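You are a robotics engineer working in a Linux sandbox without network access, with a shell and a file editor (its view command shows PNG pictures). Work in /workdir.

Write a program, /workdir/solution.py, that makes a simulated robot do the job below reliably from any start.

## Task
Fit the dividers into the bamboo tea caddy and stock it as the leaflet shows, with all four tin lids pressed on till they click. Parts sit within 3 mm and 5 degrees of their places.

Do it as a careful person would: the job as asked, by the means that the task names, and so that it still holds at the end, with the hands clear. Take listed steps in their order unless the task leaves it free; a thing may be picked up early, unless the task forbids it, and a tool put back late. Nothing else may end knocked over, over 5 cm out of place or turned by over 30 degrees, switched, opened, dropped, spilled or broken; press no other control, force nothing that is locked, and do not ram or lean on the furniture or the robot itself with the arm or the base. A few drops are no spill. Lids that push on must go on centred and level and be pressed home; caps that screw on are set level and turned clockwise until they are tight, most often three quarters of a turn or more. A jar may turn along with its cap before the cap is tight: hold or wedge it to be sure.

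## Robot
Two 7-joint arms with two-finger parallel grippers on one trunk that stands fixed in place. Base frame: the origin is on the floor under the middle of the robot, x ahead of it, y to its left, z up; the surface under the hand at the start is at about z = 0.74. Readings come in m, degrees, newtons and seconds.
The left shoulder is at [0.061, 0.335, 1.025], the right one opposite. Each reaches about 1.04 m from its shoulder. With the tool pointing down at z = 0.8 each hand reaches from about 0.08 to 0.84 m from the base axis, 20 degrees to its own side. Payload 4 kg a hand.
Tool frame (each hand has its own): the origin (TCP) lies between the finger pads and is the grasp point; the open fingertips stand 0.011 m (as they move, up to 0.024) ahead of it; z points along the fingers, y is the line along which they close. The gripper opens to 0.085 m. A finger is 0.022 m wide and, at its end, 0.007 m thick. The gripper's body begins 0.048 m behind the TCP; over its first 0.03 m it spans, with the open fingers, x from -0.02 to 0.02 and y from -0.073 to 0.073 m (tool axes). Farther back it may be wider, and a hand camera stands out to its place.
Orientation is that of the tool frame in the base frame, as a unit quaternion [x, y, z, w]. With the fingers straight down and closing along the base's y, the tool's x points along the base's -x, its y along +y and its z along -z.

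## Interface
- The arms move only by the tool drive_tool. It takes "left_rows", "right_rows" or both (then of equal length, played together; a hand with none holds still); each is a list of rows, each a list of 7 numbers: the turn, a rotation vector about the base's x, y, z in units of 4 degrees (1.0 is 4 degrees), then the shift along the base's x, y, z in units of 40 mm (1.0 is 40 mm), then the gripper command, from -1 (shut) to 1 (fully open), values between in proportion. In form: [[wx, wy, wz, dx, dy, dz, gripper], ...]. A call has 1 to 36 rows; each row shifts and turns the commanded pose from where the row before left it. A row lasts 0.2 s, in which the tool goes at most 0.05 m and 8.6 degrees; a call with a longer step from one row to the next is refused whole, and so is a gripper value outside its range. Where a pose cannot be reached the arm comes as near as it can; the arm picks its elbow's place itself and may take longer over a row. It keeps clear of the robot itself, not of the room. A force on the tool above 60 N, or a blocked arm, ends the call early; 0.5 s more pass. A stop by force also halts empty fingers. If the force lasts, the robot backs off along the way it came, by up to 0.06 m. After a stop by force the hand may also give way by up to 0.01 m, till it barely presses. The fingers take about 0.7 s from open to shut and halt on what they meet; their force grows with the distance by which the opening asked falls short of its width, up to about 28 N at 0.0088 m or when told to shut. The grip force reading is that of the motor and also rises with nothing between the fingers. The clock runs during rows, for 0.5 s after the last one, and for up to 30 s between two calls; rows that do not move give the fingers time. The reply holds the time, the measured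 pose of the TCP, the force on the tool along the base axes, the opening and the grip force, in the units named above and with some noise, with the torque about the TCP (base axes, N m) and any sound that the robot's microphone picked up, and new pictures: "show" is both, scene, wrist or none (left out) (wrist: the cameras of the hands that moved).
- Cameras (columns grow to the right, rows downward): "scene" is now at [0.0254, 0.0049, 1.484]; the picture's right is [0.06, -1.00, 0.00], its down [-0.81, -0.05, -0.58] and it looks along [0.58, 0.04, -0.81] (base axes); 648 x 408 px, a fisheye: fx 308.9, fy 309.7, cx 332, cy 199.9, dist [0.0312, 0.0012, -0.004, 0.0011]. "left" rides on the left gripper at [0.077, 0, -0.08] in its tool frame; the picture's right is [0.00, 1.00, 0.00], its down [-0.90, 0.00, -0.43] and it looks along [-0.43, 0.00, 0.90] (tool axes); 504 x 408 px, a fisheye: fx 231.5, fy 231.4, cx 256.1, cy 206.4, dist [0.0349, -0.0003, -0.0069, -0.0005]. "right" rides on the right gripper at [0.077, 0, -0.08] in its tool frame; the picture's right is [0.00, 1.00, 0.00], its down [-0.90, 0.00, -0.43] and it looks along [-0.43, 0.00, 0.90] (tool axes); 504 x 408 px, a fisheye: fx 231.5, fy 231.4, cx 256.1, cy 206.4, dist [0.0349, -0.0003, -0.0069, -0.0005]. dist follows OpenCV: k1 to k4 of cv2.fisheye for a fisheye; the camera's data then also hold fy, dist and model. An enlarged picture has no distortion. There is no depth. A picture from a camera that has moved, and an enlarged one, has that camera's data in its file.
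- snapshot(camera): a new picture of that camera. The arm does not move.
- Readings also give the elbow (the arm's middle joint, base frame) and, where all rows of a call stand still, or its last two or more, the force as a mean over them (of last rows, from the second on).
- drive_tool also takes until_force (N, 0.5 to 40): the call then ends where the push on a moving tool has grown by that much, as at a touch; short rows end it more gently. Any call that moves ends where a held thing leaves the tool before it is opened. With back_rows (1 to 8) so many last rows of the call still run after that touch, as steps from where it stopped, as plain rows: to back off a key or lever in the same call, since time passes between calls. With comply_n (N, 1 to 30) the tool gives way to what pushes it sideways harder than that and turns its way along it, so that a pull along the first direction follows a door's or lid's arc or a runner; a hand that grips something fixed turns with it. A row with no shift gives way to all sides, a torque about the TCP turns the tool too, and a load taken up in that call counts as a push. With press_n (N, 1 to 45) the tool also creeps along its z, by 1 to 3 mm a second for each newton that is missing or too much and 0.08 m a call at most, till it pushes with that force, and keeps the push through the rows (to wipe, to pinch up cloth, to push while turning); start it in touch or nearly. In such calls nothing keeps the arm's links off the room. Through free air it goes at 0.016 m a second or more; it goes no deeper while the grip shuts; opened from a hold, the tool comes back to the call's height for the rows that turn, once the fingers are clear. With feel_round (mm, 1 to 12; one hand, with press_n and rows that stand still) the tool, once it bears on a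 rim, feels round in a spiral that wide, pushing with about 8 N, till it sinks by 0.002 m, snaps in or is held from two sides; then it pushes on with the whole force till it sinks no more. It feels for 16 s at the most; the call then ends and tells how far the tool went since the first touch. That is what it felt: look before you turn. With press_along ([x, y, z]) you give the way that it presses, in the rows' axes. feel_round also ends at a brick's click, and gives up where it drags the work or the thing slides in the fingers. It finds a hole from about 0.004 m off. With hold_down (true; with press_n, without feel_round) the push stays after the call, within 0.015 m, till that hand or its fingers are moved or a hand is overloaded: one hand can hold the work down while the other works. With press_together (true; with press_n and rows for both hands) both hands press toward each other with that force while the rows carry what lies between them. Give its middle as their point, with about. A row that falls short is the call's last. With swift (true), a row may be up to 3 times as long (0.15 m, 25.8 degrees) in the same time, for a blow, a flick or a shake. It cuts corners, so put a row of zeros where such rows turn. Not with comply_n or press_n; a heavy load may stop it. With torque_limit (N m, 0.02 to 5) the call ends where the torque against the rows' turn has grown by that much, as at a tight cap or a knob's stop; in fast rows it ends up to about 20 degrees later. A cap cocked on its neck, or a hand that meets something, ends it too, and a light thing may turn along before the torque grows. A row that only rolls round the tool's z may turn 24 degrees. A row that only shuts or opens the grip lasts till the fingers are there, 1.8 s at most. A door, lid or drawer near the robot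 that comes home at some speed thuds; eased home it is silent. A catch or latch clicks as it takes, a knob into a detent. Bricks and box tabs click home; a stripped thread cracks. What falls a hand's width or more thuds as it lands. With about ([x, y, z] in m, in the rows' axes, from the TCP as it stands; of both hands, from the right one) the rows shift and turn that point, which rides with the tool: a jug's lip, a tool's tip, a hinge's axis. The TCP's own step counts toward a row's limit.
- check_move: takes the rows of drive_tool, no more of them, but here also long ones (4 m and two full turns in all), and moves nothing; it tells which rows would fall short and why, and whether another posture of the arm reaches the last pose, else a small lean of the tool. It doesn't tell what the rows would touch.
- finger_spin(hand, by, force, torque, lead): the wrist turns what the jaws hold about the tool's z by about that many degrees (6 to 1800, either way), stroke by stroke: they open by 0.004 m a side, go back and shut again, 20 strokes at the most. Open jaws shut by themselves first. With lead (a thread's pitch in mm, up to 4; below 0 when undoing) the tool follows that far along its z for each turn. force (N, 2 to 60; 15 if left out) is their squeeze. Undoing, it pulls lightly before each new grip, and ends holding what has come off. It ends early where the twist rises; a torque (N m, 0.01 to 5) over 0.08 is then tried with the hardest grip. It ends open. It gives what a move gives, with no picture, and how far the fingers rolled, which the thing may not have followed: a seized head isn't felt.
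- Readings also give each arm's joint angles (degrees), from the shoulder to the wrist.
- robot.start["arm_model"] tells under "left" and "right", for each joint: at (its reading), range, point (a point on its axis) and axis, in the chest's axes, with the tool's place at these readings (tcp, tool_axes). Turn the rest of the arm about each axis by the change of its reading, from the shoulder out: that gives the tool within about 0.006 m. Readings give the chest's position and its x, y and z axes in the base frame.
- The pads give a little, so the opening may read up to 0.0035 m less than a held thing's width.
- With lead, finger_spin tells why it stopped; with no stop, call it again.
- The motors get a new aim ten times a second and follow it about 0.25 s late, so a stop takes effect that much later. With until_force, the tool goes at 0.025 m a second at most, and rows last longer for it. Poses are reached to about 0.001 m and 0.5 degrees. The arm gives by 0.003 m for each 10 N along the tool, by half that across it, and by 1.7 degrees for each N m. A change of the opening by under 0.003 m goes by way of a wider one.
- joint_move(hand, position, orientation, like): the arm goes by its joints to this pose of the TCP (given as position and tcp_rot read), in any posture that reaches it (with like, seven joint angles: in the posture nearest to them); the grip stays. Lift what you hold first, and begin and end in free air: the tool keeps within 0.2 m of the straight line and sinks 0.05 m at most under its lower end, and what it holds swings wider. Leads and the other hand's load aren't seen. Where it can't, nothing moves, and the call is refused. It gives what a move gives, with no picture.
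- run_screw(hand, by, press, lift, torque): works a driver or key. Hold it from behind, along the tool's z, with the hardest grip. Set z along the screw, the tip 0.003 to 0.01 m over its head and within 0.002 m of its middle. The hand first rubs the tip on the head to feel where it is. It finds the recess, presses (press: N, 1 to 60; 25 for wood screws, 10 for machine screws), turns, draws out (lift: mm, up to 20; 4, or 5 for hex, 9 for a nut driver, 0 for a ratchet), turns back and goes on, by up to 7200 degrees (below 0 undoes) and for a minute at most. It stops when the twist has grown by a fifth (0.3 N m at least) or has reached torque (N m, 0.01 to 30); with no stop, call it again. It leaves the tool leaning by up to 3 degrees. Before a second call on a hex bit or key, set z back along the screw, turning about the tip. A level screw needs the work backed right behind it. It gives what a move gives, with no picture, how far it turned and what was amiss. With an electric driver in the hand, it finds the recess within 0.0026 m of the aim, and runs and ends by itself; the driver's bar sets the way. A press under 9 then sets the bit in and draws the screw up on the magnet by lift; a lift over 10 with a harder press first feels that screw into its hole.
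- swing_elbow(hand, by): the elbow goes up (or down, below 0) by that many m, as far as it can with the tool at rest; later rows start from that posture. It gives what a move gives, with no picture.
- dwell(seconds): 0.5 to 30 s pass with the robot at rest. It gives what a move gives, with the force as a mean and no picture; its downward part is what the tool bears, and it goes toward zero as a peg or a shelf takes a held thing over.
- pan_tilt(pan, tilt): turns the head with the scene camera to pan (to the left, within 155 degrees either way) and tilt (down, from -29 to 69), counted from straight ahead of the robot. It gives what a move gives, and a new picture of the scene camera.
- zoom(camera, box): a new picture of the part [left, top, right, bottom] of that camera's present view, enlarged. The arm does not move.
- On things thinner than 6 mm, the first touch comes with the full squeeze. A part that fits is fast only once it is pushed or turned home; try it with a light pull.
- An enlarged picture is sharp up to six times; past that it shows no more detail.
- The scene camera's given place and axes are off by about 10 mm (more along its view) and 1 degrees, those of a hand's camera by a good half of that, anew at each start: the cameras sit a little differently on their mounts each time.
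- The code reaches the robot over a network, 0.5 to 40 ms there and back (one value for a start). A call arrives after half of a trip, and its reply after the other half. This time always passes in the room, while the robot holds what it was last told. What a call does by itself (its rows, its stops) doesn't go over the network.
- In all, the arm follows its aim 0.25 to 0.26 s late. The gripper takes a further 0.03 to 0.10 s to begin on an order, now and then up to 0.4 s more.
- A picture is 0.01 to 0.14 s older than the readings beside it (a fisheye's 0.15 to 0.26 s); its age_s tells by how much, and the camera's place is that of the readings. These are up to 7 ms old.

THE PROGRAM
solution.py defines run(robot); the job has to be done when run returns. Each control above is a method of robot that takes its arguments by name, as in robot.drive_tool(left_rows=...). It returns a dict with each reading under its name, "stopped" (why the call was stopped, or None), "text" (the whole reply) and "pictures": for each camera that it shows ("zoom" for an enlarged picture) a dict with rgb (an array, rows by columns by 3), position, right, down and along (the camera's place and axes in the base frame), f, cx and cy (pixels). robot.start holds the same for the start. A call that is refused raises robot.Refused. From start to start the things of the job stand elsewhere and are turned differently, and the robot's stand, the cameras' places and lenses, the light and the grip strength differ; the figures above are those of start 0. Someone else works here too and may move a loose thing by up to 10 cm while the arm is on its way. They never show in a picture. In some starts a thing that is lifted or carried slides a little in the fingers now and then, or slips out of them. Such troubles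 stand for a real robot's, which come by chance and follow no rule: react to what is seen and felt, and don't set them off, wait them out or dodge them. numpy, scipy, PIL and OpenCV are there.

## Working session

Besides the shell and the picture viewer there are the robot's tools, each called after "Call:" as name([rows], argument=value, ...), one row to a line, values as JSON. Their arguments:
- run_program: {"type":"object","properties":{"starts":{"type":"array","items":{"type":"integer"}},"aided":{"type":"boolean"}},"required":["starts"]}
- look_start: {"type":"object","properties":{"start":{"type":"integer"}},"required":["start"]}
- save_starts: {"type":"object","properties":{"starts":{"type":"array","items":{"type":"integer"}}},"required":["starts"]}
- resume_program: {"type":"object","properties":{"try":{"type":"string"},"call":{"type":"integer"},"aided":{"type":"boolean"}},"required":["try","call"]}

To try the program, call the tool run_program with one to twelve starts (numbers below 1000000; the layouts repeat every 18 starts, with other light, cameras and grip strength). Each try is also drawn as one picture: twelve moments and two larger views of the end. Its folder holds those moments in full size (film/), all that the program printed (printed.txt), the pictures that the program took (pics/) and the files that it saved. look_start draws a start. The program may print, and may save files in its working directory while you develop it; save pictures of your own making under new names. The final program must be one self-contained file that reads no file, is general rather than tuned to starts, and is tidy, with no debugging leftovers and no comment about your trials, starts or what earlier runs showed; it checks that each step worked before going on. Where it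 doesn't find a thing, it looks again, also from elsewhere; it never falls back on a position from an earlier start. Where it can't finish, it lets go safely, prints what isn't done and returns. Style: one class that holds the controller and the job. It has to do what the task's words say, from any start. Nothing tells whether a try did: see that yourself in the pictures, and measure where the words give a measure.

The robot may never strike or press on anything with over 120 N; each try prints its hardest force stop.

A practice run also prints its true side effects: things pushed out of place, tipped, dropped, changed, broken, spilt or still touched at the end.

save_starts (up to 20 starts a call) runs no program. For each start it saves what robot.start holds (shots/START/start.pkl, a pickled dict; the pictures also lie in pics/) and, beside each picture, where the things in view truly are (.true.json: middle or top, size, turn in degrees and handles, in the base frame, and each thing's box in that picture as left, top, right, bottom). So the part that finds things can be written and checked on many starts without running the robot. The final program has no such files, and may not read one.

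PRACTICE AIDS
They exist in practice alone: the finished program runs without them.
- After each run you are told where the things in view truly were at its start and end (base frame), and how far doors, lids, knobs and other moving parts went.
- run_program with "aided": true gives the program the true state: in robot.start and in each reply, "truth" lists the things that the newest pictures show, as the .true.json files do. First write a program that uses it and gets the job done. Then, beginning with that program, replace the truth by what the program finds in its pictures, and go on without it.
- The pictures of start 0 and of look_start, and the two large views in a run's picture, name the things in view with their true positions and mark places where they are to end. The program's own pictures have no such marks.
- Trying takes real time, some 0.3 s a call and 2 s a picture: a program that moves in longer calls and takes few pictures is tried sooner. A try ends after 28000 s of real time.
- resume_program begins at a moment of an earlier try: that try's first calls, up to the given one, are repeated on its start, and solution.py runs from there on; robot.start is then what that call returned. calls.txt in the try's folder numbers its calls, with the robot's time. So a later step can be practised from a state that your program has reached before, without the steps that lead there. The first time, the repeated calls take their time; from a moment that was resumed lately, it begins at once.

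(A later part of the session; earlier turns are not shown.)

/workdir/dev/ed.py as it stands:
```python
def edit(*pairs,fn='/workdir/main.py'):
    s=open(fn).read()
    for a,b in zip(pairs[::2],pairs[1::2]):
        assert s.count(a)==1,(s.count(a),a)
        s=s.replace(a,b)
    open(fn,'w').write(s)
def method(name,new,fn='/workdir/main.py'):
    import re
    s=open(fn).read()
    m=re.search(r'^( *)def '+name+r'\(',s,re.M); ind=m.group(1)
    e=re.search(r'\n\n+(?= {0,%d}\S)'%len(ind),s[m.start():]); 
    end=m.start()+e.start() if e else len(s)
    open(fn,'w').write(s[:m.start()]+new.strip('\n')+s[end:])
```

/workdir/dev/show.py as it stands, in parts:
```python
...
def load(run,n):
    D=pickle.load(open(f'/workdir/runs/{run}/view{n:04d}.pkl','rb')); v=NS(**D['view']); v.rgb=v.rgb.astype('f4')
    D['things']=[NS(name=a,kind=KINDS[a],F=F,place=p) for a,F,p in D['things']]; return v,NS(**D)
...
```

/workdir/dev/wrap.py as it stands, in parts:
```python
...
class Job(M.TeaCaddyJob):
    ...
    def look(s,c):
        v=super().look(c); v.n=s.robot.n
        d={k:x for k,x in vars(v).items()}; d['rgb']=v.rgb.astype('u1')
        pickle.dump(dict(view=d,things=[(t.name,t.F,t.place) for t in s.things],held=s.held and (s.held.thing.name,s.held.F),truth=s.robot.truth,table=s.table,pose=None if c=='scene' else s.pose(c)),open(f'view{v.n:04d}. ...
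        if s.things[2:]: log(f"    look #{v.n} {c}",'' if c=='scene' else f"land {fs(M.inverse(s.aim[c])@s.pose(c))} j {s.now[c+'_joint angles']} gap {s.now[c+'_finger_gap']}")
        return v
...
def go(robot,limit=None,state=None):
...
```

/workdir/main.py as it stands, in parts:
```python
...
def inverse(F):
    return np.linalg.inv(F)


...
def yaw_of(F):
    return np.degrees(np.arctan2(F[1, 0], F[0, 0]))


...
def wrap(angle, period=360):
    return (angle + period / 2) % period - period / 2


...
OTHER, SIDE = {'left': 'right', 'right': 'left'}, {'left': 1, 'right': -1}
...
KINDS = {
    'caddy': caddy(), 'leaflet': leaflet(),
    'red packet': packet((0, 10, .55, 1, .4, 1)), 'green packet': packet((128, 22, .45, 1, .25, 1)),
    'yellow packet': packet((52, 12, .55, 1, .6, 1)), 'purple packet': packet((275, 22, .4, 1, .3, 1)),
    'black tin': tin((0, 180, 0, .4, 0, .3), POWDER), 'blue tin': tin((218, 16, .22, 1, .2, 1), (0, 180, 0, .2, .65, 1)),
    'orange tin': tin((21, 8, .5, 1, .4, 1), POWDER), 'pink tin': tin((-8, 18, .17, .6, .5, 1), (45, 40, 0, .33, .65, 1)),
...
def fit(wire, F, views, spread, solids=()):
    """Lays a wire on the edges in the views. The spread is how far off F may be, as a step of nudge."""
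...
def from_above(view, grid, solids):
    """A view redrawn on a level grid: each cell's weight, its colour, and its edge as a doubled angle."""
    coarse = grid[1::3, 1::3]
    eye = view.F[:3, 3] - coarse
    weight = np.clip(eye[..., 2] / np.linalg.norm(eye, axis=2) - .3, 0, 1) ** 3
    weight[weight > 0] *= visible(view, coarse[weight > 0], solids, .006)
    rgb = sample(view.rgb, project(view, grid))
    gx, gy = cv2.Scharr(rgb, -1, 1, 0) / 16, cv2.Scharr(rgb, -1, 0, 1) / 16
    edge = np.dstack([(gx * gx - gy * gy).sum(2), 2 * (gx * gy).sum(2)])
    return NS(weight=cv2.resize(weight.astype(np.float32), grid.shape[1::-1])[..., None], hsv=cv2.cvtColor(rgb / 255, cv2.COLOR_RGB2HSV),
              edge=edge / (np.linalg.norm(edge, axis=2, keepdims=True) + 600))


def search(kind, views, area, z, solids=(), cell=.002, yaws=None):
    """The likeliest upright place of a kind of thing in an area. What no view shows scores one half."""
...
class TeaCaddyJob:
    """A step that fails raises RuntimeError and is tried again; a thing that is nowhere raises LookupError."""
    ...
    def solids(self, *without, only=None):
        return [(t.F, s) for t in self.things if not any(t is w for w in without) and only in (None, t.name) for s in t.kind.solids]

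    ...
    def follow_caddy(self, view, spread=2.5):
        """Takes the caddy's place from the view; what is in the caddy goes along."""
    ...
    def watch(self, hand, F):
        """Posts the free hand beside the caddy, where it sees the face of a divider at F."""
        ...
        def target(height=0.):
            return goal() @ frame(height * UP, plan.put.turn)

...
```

```bash
cd /workdir && sed -n 520,1040p main.py
```

```text
    def drive(self, hand, stations, rest=0, **options):
        """Sends one row for each station, and rows of rest after them. False if the move was cut short."""
        grip, rows, aims = 2 * self.gap[hand] / OPEN - 1, [], [self.aim[hand]]
        for station in stations:
            aim, goal = aims[-1].copy(), hand_frame(station)
            shift = np.round(goal[:3, 3] - aim[:3, 3], 4)
            turn = np.round(Rotation.from_matrix(goal[:3, :3] @ aim[:3, :3].T).as_rotvec(degrees=True), 1)
            aim[:3, 3] += shift
            aim[:3, :3] = Rotation.from_rotvec(turn, degrees=True).as_matrix() @ aim[:3, :3]
            aims.append(aim)
            rows.append([*turn / 4, *shift / .04, grip])
        rows += [[0, 0, 0, 0, 0, 0, grip]] * rest
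        self.parked.discard(hand)
        for first in range(0, len(rows), 36):
            self.now = self.robot.drive_tool(**{hand + '_rows': rows[first:first + 36]}, **options)
            self.aim[hand] = aims[min(first + 36, len(stations))]
            if self.now['stopped']:
                pose = self.pose(hand)
                if 'until_force' in options:
                    self.aim[hand] = min(aims, key=lambda aim: abs(aim[2, 3] - pose[2, 3]))
                    self.aim[hand][2, 3] = pose[2, 3]
                else:
                    self.aim[hand] = pose
                return False
        return True

    def move(self, hand, way, step=.04, rest=0):
        """Moves through free air, by way of the stations. At rest, a miss beyond the usual scatter is allowed for."""
        if not self.drive(hand, paced([self.station(hand), *way], step, eased=True), rest):
            raise RuntimeError(f"the {hand} hand was stopped on its way: {self.now['stopped']}")
        miss = inverse(self.aim[hand]) @ self.pose(hand)
        shift, turn = miss[:3, 3] * 1000, Rotation.from_matrix(miss[:3, :3]).as_rotvec(degrees=True)
        if np.linalg.norm(shift) > 20:
            self.aim[hand] = self.pose(hand)
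            raise RuntimeError(f'the {hand} hand fell short')
        if rest:
            self.aim[hand] = self.aim[hand] @ nudge(np.r_[shift - shift.clip(-1, 1), turn - turn.clip(-.45, .45)])

    def feel(self, hand, way, force, step=.004):
        """Moves slowly and stops at a touch. True if nothing was touched."""
        return self.drive(hand, paced([self.station(hand), *way], step), until_force=force)

    def set_gap(self, hand, gap):
        self.gap[hand] = float(np.clip(gap, 0, OPEN))
        self.drive(hand, [], rest=4)

    def holds(self, hand):
        return self.held is not None and self.held.hand == hand

    def safe_height(self, hand):
        return self.table + self.CLEAR + (max(-self.held.F[2, 3], .025) if self.holds(hand) else .025)

    def rise(self, hand, rest=0):
        if self.station(hand)[2] < self.safe_height(hand) - .005:
            self.move(hand, column(hand, self.station(hand), self.safe_height(hand))[1:], .02, rest)

    def travel(self, hand, station, alone=True):
        """Goes to a station high over the table, round the leaflet; if alone, the other arm is parked first."""
        if alone:
            self.park(OTHER[hand])
        self.rise(hand)
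        start, tall = self.station(hand), self.solids(only='leaflet')
        points = np.vstack([hand_skin(self.gap[hand]), self.held.skin]) if self.holds(hand) else hand_skin(self.gap[hand])
        for pull in (0, .06, .12, .2, .3):
            way = [blend(start, station, t, pull) for t in np.linspace(0, 1, 25)[1:]]
            if all(self.crowding(apply(hand_frame(s), points), tall) < 2 for s in way[:-1]):
                return self.move(hand, way, rest=3)
        raise RuntimeError('the leaflet is in the way')

    def park(self, hand):
        if hand in self.parked:
            return
        side = SIDE[hand]
        if hand in self.aim:
            self.travel(hand, np.array([.3, .62 * side, 1.08, 50 * side, 0]), alone=False)
        if hand not in self.aim or abs(self.now[hand + '_joint angles'][2]) > 30:
            turn = Rotation.from_matrix((frame(yaw=50 * side) @ TOOL)[:3, :3]).as_quat()
            self.now = self.robot.joint_move(hand=hand, position=[.3, .62 * side, 1.08], orientation=list(turn), like=[-50, 15, 0, 90, 0, 75, 0])
            self.aim[hand] = self.pose(hand)
        self.parked.add(hand)

    # ------------------------------------------------------------ seeing

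    def look(self, camera):
        picture = self.robot.snapshot(camera=camera)['pictures'][camera]
        given = frame(picture['position'])
        given[:3, :3] = Rotation.from_matrix(np.c_[picture['right'], picture['down'], picture['along']]).as_matrix()
        own = [] if camera == 'scene' else [(self.pose(camera), s) for s in fingers(max(self.now[camera + '_finger_gap'], 0))]
        return NS(camera=camera, rgb=np.asarray(picture['rgb'], np.float32), given=given, F=given @ self.mount[camera], fingers=own,
                  f=np.array([picture['f'], picture['fy']]), c=np.array([picture['cx'], picture['cy']]), dist=picture['dist'])

    def solids(self, *without, only=None):
        return [(t.F, s) for t in self.things if not any(t is w for w in without) and only in (None, t.name) for s in t.kind.solids]

    def overview(self, hand, heading=0):
        """Pictures straight down on this hand's half of the table."""
        side, views = SIDE[hand], []
        for x, y in ((.36, .5), (.74, .48), (.74, .16), (.36, .16)):
            self.travel(hand, within_reach(hand, np.array([x, y * side, 1.05, heading, 25])))
            views.append(self.look(hand))
        return views

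    def caddy_views(self, hand):
        """Pictures of the caddy from five sides."""
        middle, views = apply(self.caddy.F, RIM * UP), []
        for turn, lean, span in ((-100, 5, .24), (-40, 20, .28), (0, 35, .23), (40, 0, .27), (100, 10, .23)):
            heading = bearing(hand, middle) + turn
            place = middle + apply(frame(yaw=heading, pitch=-lean), [span / 4 - .077, 0, span - .08])
            place[2] = max(place[2], self.table + self.CLEAR + .04)
            self.travel(hand, within_reach(hand, np.r_[place, heading, lean]))
            views.append(self.look(hand))
        return views

    def calibrate(self, camera, views, fixed=None):
        """Finds how a camera sits on its mount from its pictures of the caddy's rim. Returns the caddy's frame."""
        kind = self.caddy.kind
        found = [search(kind, [v], around(self.caddy.F, .3), self.table, cell=.004) for v in views]
        fits = [fit(kind.wire, f.F, [v], [4, 4, 8, .7, .7, 1.5]) for f, v in zip(found, views)]
        base = max(fits, key=lambda f: f.quality).F if fixed is None else fixed
        base, x = frame([*base[:2, 3], self.table], yaw_of(base)), np.zeros(10)
        free = float(fixed is None)

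        def caddy_at(x):
            return base @ nudge(free * np.r_[x[:3], 0, 0, x[3]])

        def errors(x):
            misses = []
            for f in fits:
                F = caddy_at(x) @ frame(yaw=180 * (f.F[:3, 0] @ base[:3, 0] < 0))
                for t in f.tracks:
                    miss = project(t.view, apply(F, t.local), t.view.given @ nudge(x[4:])) - t.found
                    misses.append((miss * t.normal).sum(1) * np.sqrt(t.weight))
            return np.concatenate([*misses, x / [100, 100, 30, 30, 30, 30, 30, 3, 3, 3]])

        for scale in (2, .3, .3):
            x = least_squares(errors, x, loss='cauchy', f_scale=scale).x
            residue = np.median(abs(errors(x)))
            self.mount[camera] = nudge(x[4:])
            for v in views:
                v.F = v.given @ self.mount[camera]
            fits = [fit(kind.wire, caddy_at(x), [v], [1.5, 1.5, 1.5, .2, .2, .3]) for v in views]
        if residue > .3 or min(f.quality for f in fits) < .3:
            raise RuntimeError(f'the {camera} camera does not see the caddy in one place')
        return max((caddy_at(x) @ frame(yaw=turn) for turn in (0, 180)), key=lambda F: fit(kind.ring, F, views, [.5, .5, 1, 0, 0, 0]).quality)

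    def find_caddy(self):
        for pan, tilt in ((0, 48), (25, 55), (-25, 55)):
            self.robot.pan_tilt(pan=pan, tilt=tilt)
            self.robot.dwell(seconds=.5)
            found = search(KINDS['caddy'], [self.look('scene')], self.TABLE_AREA, self.table, cell=.004)
            if found.score > .62:
                return found.F
        raise LookupError('the caddy is not to be seen')

    def survey(self):
        """Calibrates the cameras on the empty caddy, then finds the leaflet and every part."""
        for hand in SHOULDER:
            self.park(hand)
        self.caddy = NS(name='caddy', kind=KINDS['caddy'], F=self.find_caddy(), place=None)
        self.things, views = [self.caddy], []
        for hand in SHOULDER:
            wide, close = self.overview(hand), self.caddy_views(hand)
            self.caddy.F = self.calibrate(hand, close)
            self.table = self.caddy.F[2, 3]
            for v in wide:
                v.F = v.given @ self.mount[hand]
            views += wide + close
            self.park(hand)
        scene = self.look('scene')
        self.calibrate('scene', [scene], fixed=self.caddy.F)
        found = search(KINDS['leaflet'], [scene], (.4, -.7, 1.3, .7), self.table, cell=.006, yaws=np.arange(-30, 31, 2))
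        if found.score > .52:
            F = fit(KINDS['leaflet'].wire, found.F, views, [12, 12, 0, 0, 0, 2]).F
            self.things.append(NS(name='leaflet', kind=KINDS['leaflet'], F=F, place=None))
        needed = [name for name, _ in STEPS]
        for name in sorted(needed, key=list(KINDS).index):
            thing = NS(name=name, kind=KINDS[name], F=None, place=None)
            if not self.locate(thing, views, self.TABLE_AREA):
                views = self.seek(thing)
            self.things.append(thing)

    def locate(self, thing, views, area, z=None):
        """Looks for a thing standing in an area and, if it is there, takes its place from the views."""
        kind, others = thing.kind, self.solids(thing)
        coarse = kind.family in ('divider', 'caddy')
        found = search(kind, views, area, self.table + .002 if z is None else z, others, .003 if coarse else .002)
        if found.score < (.72 if kind.family == 'divider' else .58):
            return False
        thing.F = fit(kind.wire, found.F, views, [2, 2, 2, 0, 0, 2 * bool(kind.turn)], others).F
        return True

    def seek(self, thing):
        """Looks over the whole table again, from other sides. Returns the pictures that show the thing."""
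        for heading in (35, -35):
            views = self.overview('left', heading) + self.overview('right', -heading)
            if self.locate(thing, views, self.TABLE_AREA):
                return views
        raise LookupError(f'the {thing.name} is not to be seen standing anywhere')

    def in_its_place(self, thing, view):
        """Whether the view shows a thing where it is believed to be; None if that place is hidden."""
        kind, others = thing.kind, self.solids(thing)
        outline = apply(thing.F, kind.cues[0].wire[:, 0])
        eye = view.F[:3, 3] - outline.mean(0)
        if eye[2] < .6 * np.linalg.norm(eye) or visible(view, outline, others, .006).mean() < .6:
            return None
        size = np.linalg.norm(outline - outline.mean(0), axis=1).max()
        found = search(kind, [view], around(thing.F, size + .03), thing.F[2, 3], others, yaws=[yaw_of(thing.F)])
        return found.score > .55 and np.linalg.norm((found.F - thing.F)[:2, 3]) < .008

    def follow_moved(self, view):
        """Finds the loose parts again that the view no longer shows in their places. True if there were any."""
        moved = False
        for thing in self.loose():
            if self.in_its_place(thing, view) is False:
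                before = thing.F
                if self.locate(thing, [view], around(before, .15 + thing.kind.solids[0].half[0])):
                    moved |= np.linalg.norm((thing.F - before)[:2, 3]) > .005 or abs(wrap(yaw_of(thing.F) - yaw_of(before), thing.kind.turn or 1)) > 5
        return moved

    def loose(self):
        return [t for t in self.things[1:] if t.name != 'leaflet' and t.place is None and not (self.held and t is self.held.thing)]

    def follow_caddy(self, view, spread=2.5):
        """Takes the caddy's place from the view; what is in the caddy goes along."""
        caddy = self.caddy
        result = fit(caddy.kind.wire, caddy.F, [view], [spread, spread, .7, .1, .1, spread / 3], self.solids(caddy))
        if result.quality < .35:
            others = self.solids(caddy, *[t for t in self.things if t.place is not None])
            yaws = yaw_of(caddy.F) + np.arange(-60, 61, 1.5)
            found = search(caddy.kind, [view], around(caddy.F, .3), self.table, others, .003, yaws)
            result = fit(caddy.kind.wire, found.F, [view], [3, 3, .7, .1, .1, 1], others)
            if found.score < .55 or result.quality < .3:
                raise RuntimeError('the caddy is not where it was')
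        caddy.F = frame(result.F[:3, 3], yaw_of(result.F))
        for thing in self.things:
            if thing.place is not None:
                thing.F = caddy.F @ thing.place

    def watch(self, hand, F):
        """Posts the free hand beside the caddy, where it sees the face of a divider at F."""
        posts = []
        for angle in SIDE[hand] * np.arange(70, 151, 10):
            out = frame(yaw=angle)[:3, 0]
            for lean in (40, 25):
                station = np.r_[F[:2, 3] + .28 * out[:2], self.table + self.CLEAR + .04, angle - SIDE[hand] * 180, lean]
                near = self.crowding(apply(hand_frame(station), hand_skin(OPEN)), self.solids(only='leaflet'))
                posts.append((strain(hand, station) + near + 6 * (out @ F[:3, 0]) ** 2 - lean / 40, station))
        self.travel(hand, min(posts, key=lambda post: post[0])[1], alone=False)

    def inspect(self, hand, in_caddy):
        """Measures how the held part sits in the fingers and, in the same picture, where the caddy is."""
        held, pose, views = self.held, self.pose(hand), [self.look(hand)]
        thing = held.thing
        thing.F = pose @ held.F
        if in_caddy:
            self.follow_caddy(views[0])
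        if thing.kind.family == 'divider':
            side = self.look(OTHER[hand])
            side.fingers += views[0].fingers
            side.F = self.caddy.F @ inverse(fit(self.caddy.kind.wire, self.caddy.F, [side], [1.5, 1.5, .7, .1, .1, .5], self.solids(self.caddy)).F) @ side.F
            views.append(side)
        fits = [fit(thing.kind.wire, thing.F, views, [reach, .4, reach, .3, reach, .4 * bool(thing.kind.turn)]) for reach in (2, 8)]
        thing.F = max(fits, key=lambda f: f.quality).F
        held.F = inverse(pose) @ thing.F

    # ------------------------------------------------------------ planning

    @staticmethod
    def crowding(points, solids):
        """A cost that grows as the points come near the solids; infinite where they would touch."""
        cost = 0.
        for F, solid in solids:
            middle = apply(F, solid.middle)
            near = points[points[:, 2] < middle[2] + solid.half[2] + .015]
            near = near[np.hypot(*(near - middle)[:, :2].T) < np.hypot(*solid.half[:2]) + .015]
            gap = distance(near, F, solid).min() if len(near) else 1.
            if gap < .002:
                return np.inf
            cost += 3 * max(1 - gap / .012, 0) ** 2
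        return cost

    def approach(self, thing, F, hand, grasp, room, solids):
        """The cheapest way for a hand to come down on a thing at F, or to set it down there."""
        kind, best = thing.kind, NS(cost=np.inf)
        own = hand_skin(kind.width, kind.width + room)
        laden = np.vstack([own, apply(inverse(grasp), np.vstack([skin(s, .008) for s in kind.solids]))])
        solids = [(G, s) for G, s in solids if np.linalg.norm((apply(G, s.middle) - F[:3, 3])[:2]) < .3 + np.hypot(*s.half[:2])]
        top = self.table + self.CLEAR + max(grasp[2, 3], .025)
        for turn in range(0, 360, kind.turn or 15):
            station = station_of(hand, F @ frame(yaw=turn) @ grasp)
            cost = strain(hand, station + [0, 0, self.RISE, 0, 0])
            if cost < best.cost:
                way = column(hand, station, top)
                cost += strain(hand, way[-1]) / 4 + self.crowding(apply(hand_frame(station), own), solids)
            if cost < best.cost:
                drawn_in = [s for s in way if np.hypot(*(s - station)[:2]) > .002]
                cost += max([self.crowding(apply(hand_frame(s), laden), solids) for s in drawn_in], default=0)
            if cost < best.cost:
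                best = NS(cost=cost, turn=turn, station=station)
        return best

    def plans(self, thing, solids):
        """Every grip in which a thing can be taken from where it stands."""
        for hand in SHOULDER:
            for lean in self.LEANS:
                for offset in thing.kind.offsets:
                    grasp = grasp_of(thing.kind, lean, offset)
                    for room, penalty in ((.02, 0), (.012, 1)):
                        pick = self.approach(thing, thing.F, hand, grasp, room, solids)
                        if pick.cost < np.inf:
                            yield NS(thing=thing, hand=hand, grasp=grasp, room=room, pick=pick, cost=pick.cost + penalty + (lean / 20) ** 2)
                            break

    def plan(self, thing, goal, *without):
        """The cheapest single move of a thing to a goal."""
        solids, best = self.solids(thing, *without), NS(cost=np.inf)
        for plan in sorted(self.plans(thing, solids), key=lambda p: p.cost):
            if plan.cost < best.cost:
                plan.put = self.approach(thing, goal, plan.hand, plan.grasp, .012, solids)
                plan.cost += plan.put.cost
                best = min(best, plan, key=lambda p: p.cost)
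        return best

    def bare_spots(self, thing):
        """Level, empty places on the table, those nearest to the middle of the robot's reach first."""
        for hand in SHOULDER:
            self.park(hand)
        grid = level_grid((.28, -.6, .86, .66), self.table, .004)
        seen = from_above(self.look('scene'), grid, self.solids())
        bare = (seen.weight[..., 0] > 0) & (np.linalg.norm(seen.edge, axis=2) < .4) & (seen.hsv[..., 2] > .4)
        room = cv2.distanceTransform(np.pad(bare, 1).astype(np.uint8), cv2.DIST_L2, 5)[1:-1, 1:-1] * .004
        spots = []
        for spot in sorted(grid[room > .75 * thing.kind.width + .006], key=lambda p: np.hypot(p[0] - .5, p[1])):
            if all(np.linalg.norm(spot - other) > .04 for other in spots):
                spots.append(spot)
        return spots

    def plan_aside(self, thing, worth):
        """The cheapest move of a thing to a bare spot; worth tells the cost of what follows, with the thing there."""
        start, best, options = thing.F, NS(cost=np.inf), 0
        for spot in self.bare_spots(thing):
            goal = frame(spot, yaw_of(self.caddy.F) if thing.kind.turn else 0)
            plan = self.plan(thing, goal)
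            if plan.cost < best.cost:
                thing.F = goal
                plan.cost, plan.goal = plan.cost + worth(), goal
                thing.F = start
                best = min(best, plan, key=lambda p: p.cost)
            options += best.cost < np.inf
            if options >= 6:
                break
        return best

    # ------------------------------------------------------------ handling

    def pick(self, plan):
        thing, hand, kind = plan.thing, plan.hand, plan.thing.kind
        self.gap[hand] = kind.width + plan.room
        self.travel(hand, column(hand, plan.pick.station, self.safe_height(hand))[-1])
        view = self.look(hand)
        if self.follow_moved(view):
            raise RuntimeError('something has been moved')
        if self.in_its_place(thing, view) is False:
            self.seek(thing)
            raise RuntimeError(f'the {thing.name} was not in its place')
        thing.F = fit(kind.wire, thing.F, [view], [2, 2, 1, 0, 0, 1.5 * bool(kind.turn)], self.solids(thing)).F
        F = thing.F @ frame(yaw=plan.pick.turn)
        station = min((station_of(hand, F @ frame(yaw=turn) @ plan.grasp) for turn in range(0, 360, kind.turn or 360)),
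                      key=lambda s: abs(s[3] - plan.pick.station[3]))
        self.move(hand, column(hand, station + [0, 0, kind.depth + .008, 0, 0], self.safe_height(hand))[::-1], .02)
        if not self.feel(hand, [station], 6) and self.pose(hand)[2, 3] > station[2] + .004:
            raise RuntimeError(f'the fingers met something beside the {thing.name}')
        self.set_gap(hand, kind.width - kind.squeeze)
        least = max(kind.width - .005, .001)
        if not least < self.now[hand + '_finger_gap'] < kind.width + .004:
            raise RuntimeError(f'the fingers missed the {thing.name}')
        thing.place = None
        grip = inverse(self.pose(hand)) @ hand_frame(station) @ inverse(plan.grasp)
        grip = frame([grip[0, 3], 0, grip[2, 3]], pitch=np.degrees(np.arcsin(grip[0, 2])))
        self.held = NS(thing=thing, hand=hand, F=grip, least_gap=least, origin=thing.F,
                       skin=apply(inverse(plan.grasp), np.vstack([skin(s, .01) for s in kind.solids])))
        self.move(hand, [station + [0, 0, .015, 0, 0]], .008)
        self.rise(hand)

    def station_for(self, F):
        """The station that brings the held part to F."""
        return station_of(self.held.hand, F @ inverse(self.held.F))

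    def put(self, plan, goal, in_caddy):
        """Carries the held part to goal(), which may change as the caddy is measured, and lets go of it."""
        thing, hand, family = plan.thing, plan.hand, plan.thing.kind.family

        def target(height=0.):
            return goal() @ frame(height * UP, plan.put.turn)

        self.travel(hand, column(hand, self.station_for(target()), self.safe_height(hand))[-1])
        if family == 'divider':
            self.watch(OTHER[hand], target())
        self.inspect(hand, in_caddy)
        entry = self.RISE if in_caddy and family != 'lid' else .02
        self.move(hand, column(hand, self.station_for(target(entry)), self.safe_height(hand))[::-1], .02, rest=3)
        for _ in range(4):
            self.inspect(hand, in_caddy)
            self.move(hand, [self.station_for(target(entry - .004))], .004)
            if family == 'divider':
                self.slot_in(hand, target())
            elif self.feel(hand, [self.station_for(target(.008))], 5):
                self.feel(hand, [self.station_for(target(-.006))], 4, .0015)
            if (self.pose(hand) @ self.held.F)[2, 3] < target()[2, 3] + (.004 if in_caddy else .009):
                break
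            self.move(hand, [self.station(hand) + [0, 0, .01, 0, 0], self.station_for(target(entry))], .01, rest=3)
        else:
            raise RuntimeError(f'the {thing.name} does not go in')
        if family == 'lid' and in_caddy:
            self.press(hand)
        self.release(hand, target())

    def slot_in(self, hand, target):
        """Dips one end of a divider into its groove, slides it home there, levels it and pushes it down."""
        half, rim = self.held.thing.kind.solids[0].half[0], RIM - FLOOR
        dip = np.degrees(.011 / 2 / half)

        def at(along, height, pitch):
            return self.station_for(target @ frame([half + along, 0, height], pitch=pitch) @ frame([-half, 0, 0]))

        self.move(hand, [at(-.002, rim + .01, dip)], .003)
        if not self.feel(hand, [at(-.002, rim - .006, dip)], 7, .003):
            return
        self.drive(hand, paced([self.station(hand), at(.001, rim - .006, dip)], .0015))
        if self.feel(hand, [at(.001, rim - .007, 0), at(.001, .005, 0)], 12, .003):
            self.feel(hand, [at(.0005, -.005, 0)], 8, .0015)

    def press(self, hand):
        self.feel(hand, [self.station(hand) - [0, 0, .015, 0, 0]], 30, .0015)

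    def release(self, hand, F):
        thing, self.held = self.held.thing, None
        thing.F = F
        self.set_gap(hand, thing.kind.width + .012)
        self.move(hand, [self.station(hand) + [0, 0, thing.kind.depth + .005, 0, 0]], .012)
        self.rise(hand, rest=3)

    def seated(self, thing, place, hand):
        """Measures how a part sits in the caddy. True if it is in its place."""
        view, kind = self.look(hand), thing.kind
        thing.place = inverse(self.caddy.F) @ thing.F
        self.follow_caddy(view)
        result = fit(kind.wire, thing.F, [view], [2, 2, 1.5, .5, .5, 2 * bool(kind.turn)], self.solids(thing))
        thing.F, thing.place = result.F, inverse(self.caddy.F) @ result.F
        error = inverse(place) @ thing.place
        return np.hypot(*error[:2, 3]) < .0026 and abs(error[2, 3]) < .003 and abs(wrap(yaw_of(error), kind.turn or 1)) < 4

    # ------------------------------------------------------------ the steps

    def make_way(self, parts, goal):
        """A move that sets a part down within reach of its goal, or that takes a neighbour out of the way."""
        for thing in parts:
            if thing.kind.family != 'divider':
                plan = self.plan_aside(thing, lambda: self.plan(thing, goal).cost)
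                if plan.cost < np.inf:
                    return plan
            for other in sorted(self.loose(), key=lambda t: np.linalg.norm((t.F - thing.F)[:2, 3]))[1:5]:
                if other.kind.family != 'divider' and any(self.plans(thing, self.solids(thing, other))):
                    plan = self.plan_aside(other, lambda: min((p.cost for p in self.plans(thing, self.solids(thing))), default=np.inf))
                    if plan.cost < np.inf:
                        return plan
        return NS(cost=np.inf)

    def stock(self, name, place):
        """Brings one part to its place in the caddy."""
        def goal():
            return self.caddy.F @ place

        parts = [t for t in self.loose() if t.name == name]
        for _ in range(8):
            try:
                plan = min((self.plan(thing, goal()) for thing in parts), key=lambda p: p.cost)
                if plan.cost == np.inf:
                    plan = self.make_way(parts, goal())
                    if plan.cost == np.inf:
                        raise LookupError(f'there is no way to bring the {name}')
                    self.pick(plan)
                    self.put(plan, lambda: plan.goal, in_caddy=False)
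                    continue
                self.pick(plan)
                self.put(plan, goal, in_caddy=True)
                parts = [plan.thing]
                if self.seated(plan.thing, place, plan.hand):
                    return
            except RuntimeError as trouble:
                print(f'{name}: {trouble}')
                self.recover()
        raise LookupError(f'the {name} could not be put in its place')

    def recover(self):
        if self.held:
            raise LookupError('lost')
        for hand in set(SHOULDER) - self.parked:
            self.set_gap(hand, self.now[hand + '_finger_gap'] + .012)
            self.rise(hand)

    def run(self):
        done = 0
        try:
            self.survey()
            for name, place in STEPS:
                self.stock(name, place)
                done += 1
        except (LookupError, RuntimeError, self.robot.Refused) as trouble:
            print(f'Stopped: {trouble}. Not done:', ', '.join(name for name, _ in STEPS[done:]))
        for hand in SHOULDER:
            self.park(hand)


def run(robot):
    TeaCaddyJob(robot).run()
```

```bash
cd /workdir && python dev/show.py 013_start5 148,155,157 1.4 && cp tmp/a.png tmp/b.png
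```

```text
(no output)
```

View /workdir/tmp/b.png

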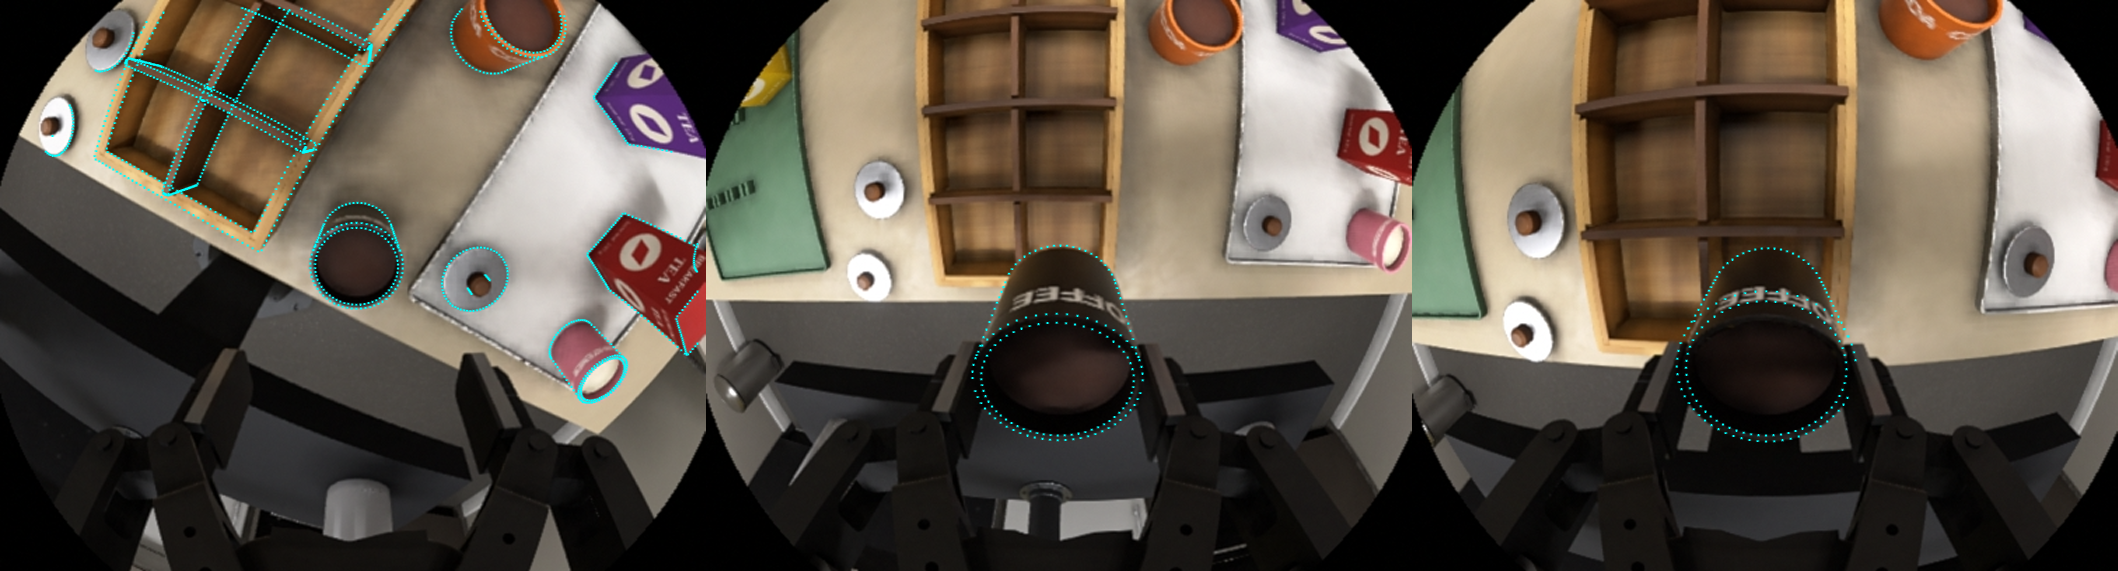

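```bash
cd /workdir && cat runs/013_start13/calls.txt | tail -12; ls runs/013_start13 runs/013_start13/film; grep -n "held\|seated" runs/013_start5/dev.txt | head -30
```

```text
69 182.6 s drive_tool
70 182.6 s snapshot
71 187.7 s drive_tool
72 192.2 s drive_tool
73 192.2 s snapshot
74 194.4 s drive_tool
75 196.5 s drive_tool
76 198.2 s drive_tool
77 199.6 s drive_tool
78 201.7 s drive_tool
79 203.0 s drive_tool
80 206.9 s drive_tool
runs/013_start13:
calls.txt
dev.txt
film
film.png
pics
printed.txt
solution.py
state0046.pkl
state0070.pkl
view0005.pkl
view0007.pkl
view0009.pkl
view0011.pkl
view0013.pkl
view0015.pkl
view0017.pkl
view0019.pkl
view0021.pkl
view0023.pkl
view0027.pkl
view0029.pkl
view0031.pkl
view0033.pkl
view0035.pkl
view0037.pkl
view0039.pkl
view0041.pkl
view0043.pkl
view0046.pkl
view0048.pkl
view0056.pkl
view0057.pkl
view0059.pkl
view0060.pkl
view0070.pkl
view0073.pkl

runs/013_start13/film:
00_0s.png
01_16s.png
02_18s.png
03_40s.png
04_53s.png
05_70s.png
06_85s.png
07_98s.png
08_111s.png
09_164s.png
10_188s.png
11_207s.png
71:    held [0.4 -0.5 -45.9 | -0.1 0.1 0.2] TRUE-err [-0.8 -0.6 -0.7] yaw 0.0 tilt 0 caddy TRUE-err [ 0.4 -0.4 -1. ] yaw 0.1 tilt 0
78:    held [0.5 -0.3 -46.4 | -0.1 0.2 0.5] TRUE-err [-0.5 -0.1 -1.3] yaw 0.1 tilt 0 caddy TRUE-err [ 0.5 -0.6 -0.9] yaw 0.2 tilt 0
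83:  seated True [0.6 0.3 0.2 | 0.1 0.0 -0.0] TRUE-err [-0.3 -1.5 -0.7] yaw 0.2 tilt 0
95:    held [-25.1 -0.4 -44.8 | -0.3 2.2 0.0] TRUE-err [-0.5  0.8 -0. ] yaw 0.1 tilt 0 caddy TRUE-err [-0.2 -0.8 -1.2] yaw 0.2 tilt 0
102:    held [-24.6 0.1 -44.2 | -0.2 1.8 -0.0] TRUE-err [-0.   0.7  0.3] yaw -0.4 tilt 2 caddy TRUE-err [-0.2 -0.5 -1.1] yaw 0.2 tilt 0
107:  seated True [-1.1 0.5 2.2 | 179.8 0.5 0.0] TRUE-err [ 0.1 -2.   0.9] yaw -0.5 tilt 0
119:    held [-24.5 -0.1 -49.3 | -0.2 0.6 0.0] TRUE-err [-0.4  0.8 -4.1] yaw -0.1 tilt 0 caddy TRUE-err [ 0.4 -1.1 -1.2] yaw -0.4 tilt 0
126:    held [-23.5 0.0 -45.7 | -0.2 0.8 0.0] TRUE-err [ 0.3 -0.1 -0.2] yaw -0.0 tilt 1 caddy TRUE-err [ 0.5 -1.  -0.8] yaw -0.4 tilt 0
131:  seated True [-1.5 0.1 0.4 | -179.9 0.2 0.0] TRUE-err [-0.1 -2.4 -0.7] yaw -0.2 tilt 0
143:    held [28.9 -0.2 -45.4 | -0.0 1.4 0.1] TRUE-err [-0.5 -3.8 -0. ] yaw -0.1 tilt 0 caddy TRUE-err [ 0.3 -1.3 -0.9] yaw -0.3 tilt 0
150:    held [26.4 -0.2 -46.2 | -0.1 -0.3 0.2] TRUE-err [-0.4 -0.4 -0.2] yaw -0.2 tilt 1 caddy TRUE-err [ 0.1 -1.1 -0.7] yaw -0.3 tilt 0
154:  seated True [-0.4 -0.4 -0.3 | -180.0 0.0 -0.0] TRUE-err [-0.  -0.8 -1.4] yaw -0.3 tilt 0
164:    held [-0.2 -0.8 -64.0 | 0.0 7.2 0.2] TRUE-err [ 2.3 -1.1  1.5] yaw 0.0 tilt 0 caddy TRUE-err [-0.8 -0.1 -0.8] yaw -0.6 tilt 0
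169:    held [-0.1 -0.7 -63.7 | 0.0 7.5 0.2] TRUE-err [ 1.6 -0.7  2.2] yaw 0.0 tilt 7 caddy TRUE-err [-0.2 -0.2 -0.4] yaw -0.5 tilt 0
175:    held [-0.9 -0.7 -63.6 | 0.0 8.1 0.2] TRUE-err [ 1.3 -0.4  1.8] yaw 0.0 tilt 7 caddy TRUE-err [-0.4 -0.4 -0.6] yaw -0.5 tilt 0
181:    held [-1.5 -0.5 -63.3 | 0.0 8.6 0.2] TRUE-err [ 1.1 -0.4  2.1] yaw 0.0 tilt 7 caddy TRUE-err [-0.4 -0.  -0.6] yaw -0.5 tilt 0
187:    held [-2.3 -0.8 -63.2 | 0.0 10.1 0.3] TRUE-err [ 1.6 -0.9  2.6] yaw 0.0 tilt 6 caddy TRUE-err [-0.2 -0.5 -0.5] yaw -0.5 tilt 0
```

```bash
cd /workdir && cat > tmp/e.py <<'EOF'
import sys; sys.path.insert(0,'dev')
from ed import *
edit("""    return NS(weight=cv2.resize(weight.astype(np.float32), grid.shape[1::-1])[..., None], hsv=cv2.cvtColor(rgb / 255, cv2.COLOR_RGB2HSV),
""","""    weight = cv2.resize(weight.astype(np.float32), grid.shape[1::-1], interpolation=cv2.INTER_NEAREST_EXACT)
    return NS(weight=weight[..., None], hsv=cv2.cvtColor(rgb / 255, cv2.COLOR_RGB2HSV),
""")
EOF
python tmp/e.py
cat > dev/tsurvey.py <<'EOF'
"""re-runs the part search of survey on the saved views of a run"""
import sys,glob,pickle,time; sys.path.insert(0,'/workdir/dev')
from show import *
import main as M
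for run in sys.argv[1:]:
    st=sorted(glob.glob(f'/workdir/runs/{run}/state*.pkl'))[0]; n0=int(st[-8:-4]); S=pickle.load(open(st,'rb'))
    V=[load(run,int(f[-8:-4])) for f in sorted(glob.glob(f'/workdir/runs/{run}/view*.pkl')) if int(f[-8:-4])<=n0]
    views=[v for v,D in V if v.camera!='scene']
    for v in views: v.F=v.given@S['mount'][v.camera]
    j=TeaCaddyJob(NS(start={})); j.table=S['table']; j.things=[NS(name=n,kind=KINDS[n],F=F,place=p) for n,F,p in S['things'] if 'divider' not in n]
    for name in ['long divider']+['short divider']*4:
        t=NS(name=name,kind=KINDS[name],F=None,place=None); t0=time.time()
        f=search(t.kind,views,j.TABLE_AREA,j.table+.002,j.solids(),.003); t.F=fit(t.kind.wire,f.F,views,[2,2,2,0,0,2],j.solids()).F; j.things.append(t)
        print(run,name,round(f.score,2),t.F[:3,3].round(4),round(yaw_of(t.F),1),round(time.time()-t0,1))
EOF
python dev/tsurvey.py 013_start7 013_start13 013_start5
```

```text
013_start7 long divider 0.93 [0.5752 0.4897 0.7435] 0.1 7.9
013_start7 short divider 0.95 [0.575  0.4138 0.7432] 0.1 5.9
013_start7 short divider 0.9 [0.5751 0.3761 0.7433] 0.1 6.1
013_start7 short divider 0.89 [0.5753 0.4517 0.7434] -0.1 6.0
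013_start7 short divider 0.74 [0.5146 0.6499 0.7427] 0.9 6.0
013_start13 long divider 0.88 [0.5526 0.4622 0.7429] 0.0 7.9
013_start13 short divider 0.91 [0.5531 0.4237 0.7391] 0.3 5.8
013_start13 short divider 0.9 [0.5528 0.3489 0.7431] 0.4 5.9
013_start13 short divider 0.9 [0.5531 0.3867 0.7427] 0.4 6.1
013_start13 short divider 0.68 [0.5528 0.4247 0.7428] 0.1 5.8
013_start5 long divider 0.94 [0.5185 0.4504 0.7432] 1.4 7.5
013_start5 short divider 0.93 [0.5195 0.3741 0.7434] 1.3 6.4
013_start5 short divider 0.93 [0.519  0.4121 0.743 ] 1.4 6.3
013_start5 short divider 0.91 [0.5212 0.3365 0.7437] 1.2 6.1
013_start5 short divider 0.69 [0.9668 0.6211 0.7402] 14.9 5.9
```

```bash
cd /workdir && cat > tmp/e.py <<'EOF'
import sys; sys.path.insert(0,'dev')
from ed import *
method('inspect','''
    def inspect(self, hand, in_caddy):
        """Measures how the held part sits in the fingers and, in the same pictures, where the caddy is."""
        held, pose, caddy = self.held, self.pose(hand), self.caddy
        own, side, thing = self.look(hand), self.look(OTHER[hand]), held.thing
        side.fingers += own.fingers
        thing.F = pose @ held.F
        if in_caddy:
            self.follow_caddy(own)
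            side.F = caddy.F @ inverse(fit(caddy.kind.wire, caddy.F, [side], [1.5, 1.5, .7, .1, .1, .5], self.solids(caddy)).F) @ side.F
        fits = [fit(thing.kind.wire, thing.F, [own, side], [reach, .4, reach, .3, reach, .4 * bool(thing.kind.turn)]) for reach in (2, 8)]
        thing.F = max(fits, key=lambda f: f.quality).F
        held.F = inverse(pose) @ thing.F
        return [own, side]
''')
edit("""        if family == 'divider':
            self.watch(OTHER[hand], target())
""","""        self.watch(OTHER[hand], target())
""","where it sees the face of a divider at F.","where it sees a part at F from the side.")
EOF
python tmp/e.py
cat > solution.py <<'EOF'
import sys; sys.path.insert(0,'/workdir/dev')
import wrap
def run(robot): wrap.go(robot, state='/workdir/runs/013_start5/state0145.pkl')
EOF
```

```text
(no output)
```

Call:
resume_program(try="013_start5", call=145, aided=true)

```text
start 5: the program ran to its end; ended at 747 s after 216 calls; force stops 0; side effects: none; picture: runs/014_start5/film.png
truly, at the start (base frame, m): bamboo tea caddy middle [0.531, -0.005, 0.762], turned -2.0 degrees; long divider middle [0.518, 0.451, 0.766], turned 1.0 degrees; short divider middle [0.519, 0.413, 0.766], turned -89.0 degrees; short divider middle [0.52, 0.375, 0.766], turned -89.0 degrees; short divider middle [0.521, 0.337, 0.766], turned -89.0 degrees; black coffee tin middle [0.385, -0.137, 0.771], turned -16.0 degrees; blue sugar tin middle [0.676, -0.148, 0.771], turned -6.0 degrees; orange cocoa tin middle [0.573, -0.139, 0.771], turned 76.0 degrees; pink whitener tin middle [0.409, -0.388, 0.775], turned 40.0 degrees; red tea packet middle [0.509, -0.354, 0.801], turned -9.0 degrees; green tea packet middle [0.749, -0.306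, 0.797], turned -139.0 degrees; yellow tea packet middle [0.599, 0.269, 0.801], turned -160.0 degrees; purple tea packet middle [0.621, -0.266, 0.801], turned 85.0 degrees; stirrer pot middle [0.797, 0.312, 0.789], turned -165.0 degrees; tin lid middle [0.604, -0.489, 0.752], turned 72.0 degrees; tin lid middle [0.408, -0.237, 0.755], turned -90.0 degrees
truly, at the end (base frame, m): bamboo tea caddy middle [0.531, -0.006, 0.762], turned -1.0 degrees; long divider middle [0.503, -0.006, 0.77], turned -1.0 degrees; short divider middle [0.434, -0.005, 0.77], turned 179.0 degrees; short divider middle [0.503, -0.006, 0.77], turned 179.0 degrees; short divider middle [0.572, -0.008, 0.77], turned 179.0 degrees; black coffee tin middle [0.399, -0.038, 0.779], turned -48.0 degrees; blue sugar tin middle [0.468, -0.039, 0.779], turned -22.0 degrees; orange cocoa tin middle [0.537, -0.04, 0.779], turned 59.0 degrees; pink whitener tin middle [0.606, -0.042, 0.779], turned 68.0 degrees; red tea packet middle [0.509, -0.354, 0.801], turned -9.0 degrees; green tea packet middle [0.749, -0.306, 0.797], turned -139.0 degrees; yellow tea packet middle [0.599, 0.269, 0.801], turned -160.0 degrees; purple tea packet middle [0.621, -0.266, 0.801], turned 85.0 degrees; stirrer pot middle [0.797, 0.312, 0.789], turned -165.0 degrees; tin lid middle [0.537, -0.04, 0.816], turned 100.0 degrees; tin lid middle [0.399, -0.038, 0.816], turned -106.0 degrees
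lid: the fingers missed the lid
lid: the fingers missed the lid
lid: the fingers missed the lid
lid: the fingers missed the lid
lid: the fingers missed the lid
lid: the fingers missed the lid
lid: the fingers missed the lid
lid: the fingers missed the lid
Stopped: the lid could not be put in its place. Not done: lid, red packet, green packet, yellow packet, purple packet, stirrer pot
```

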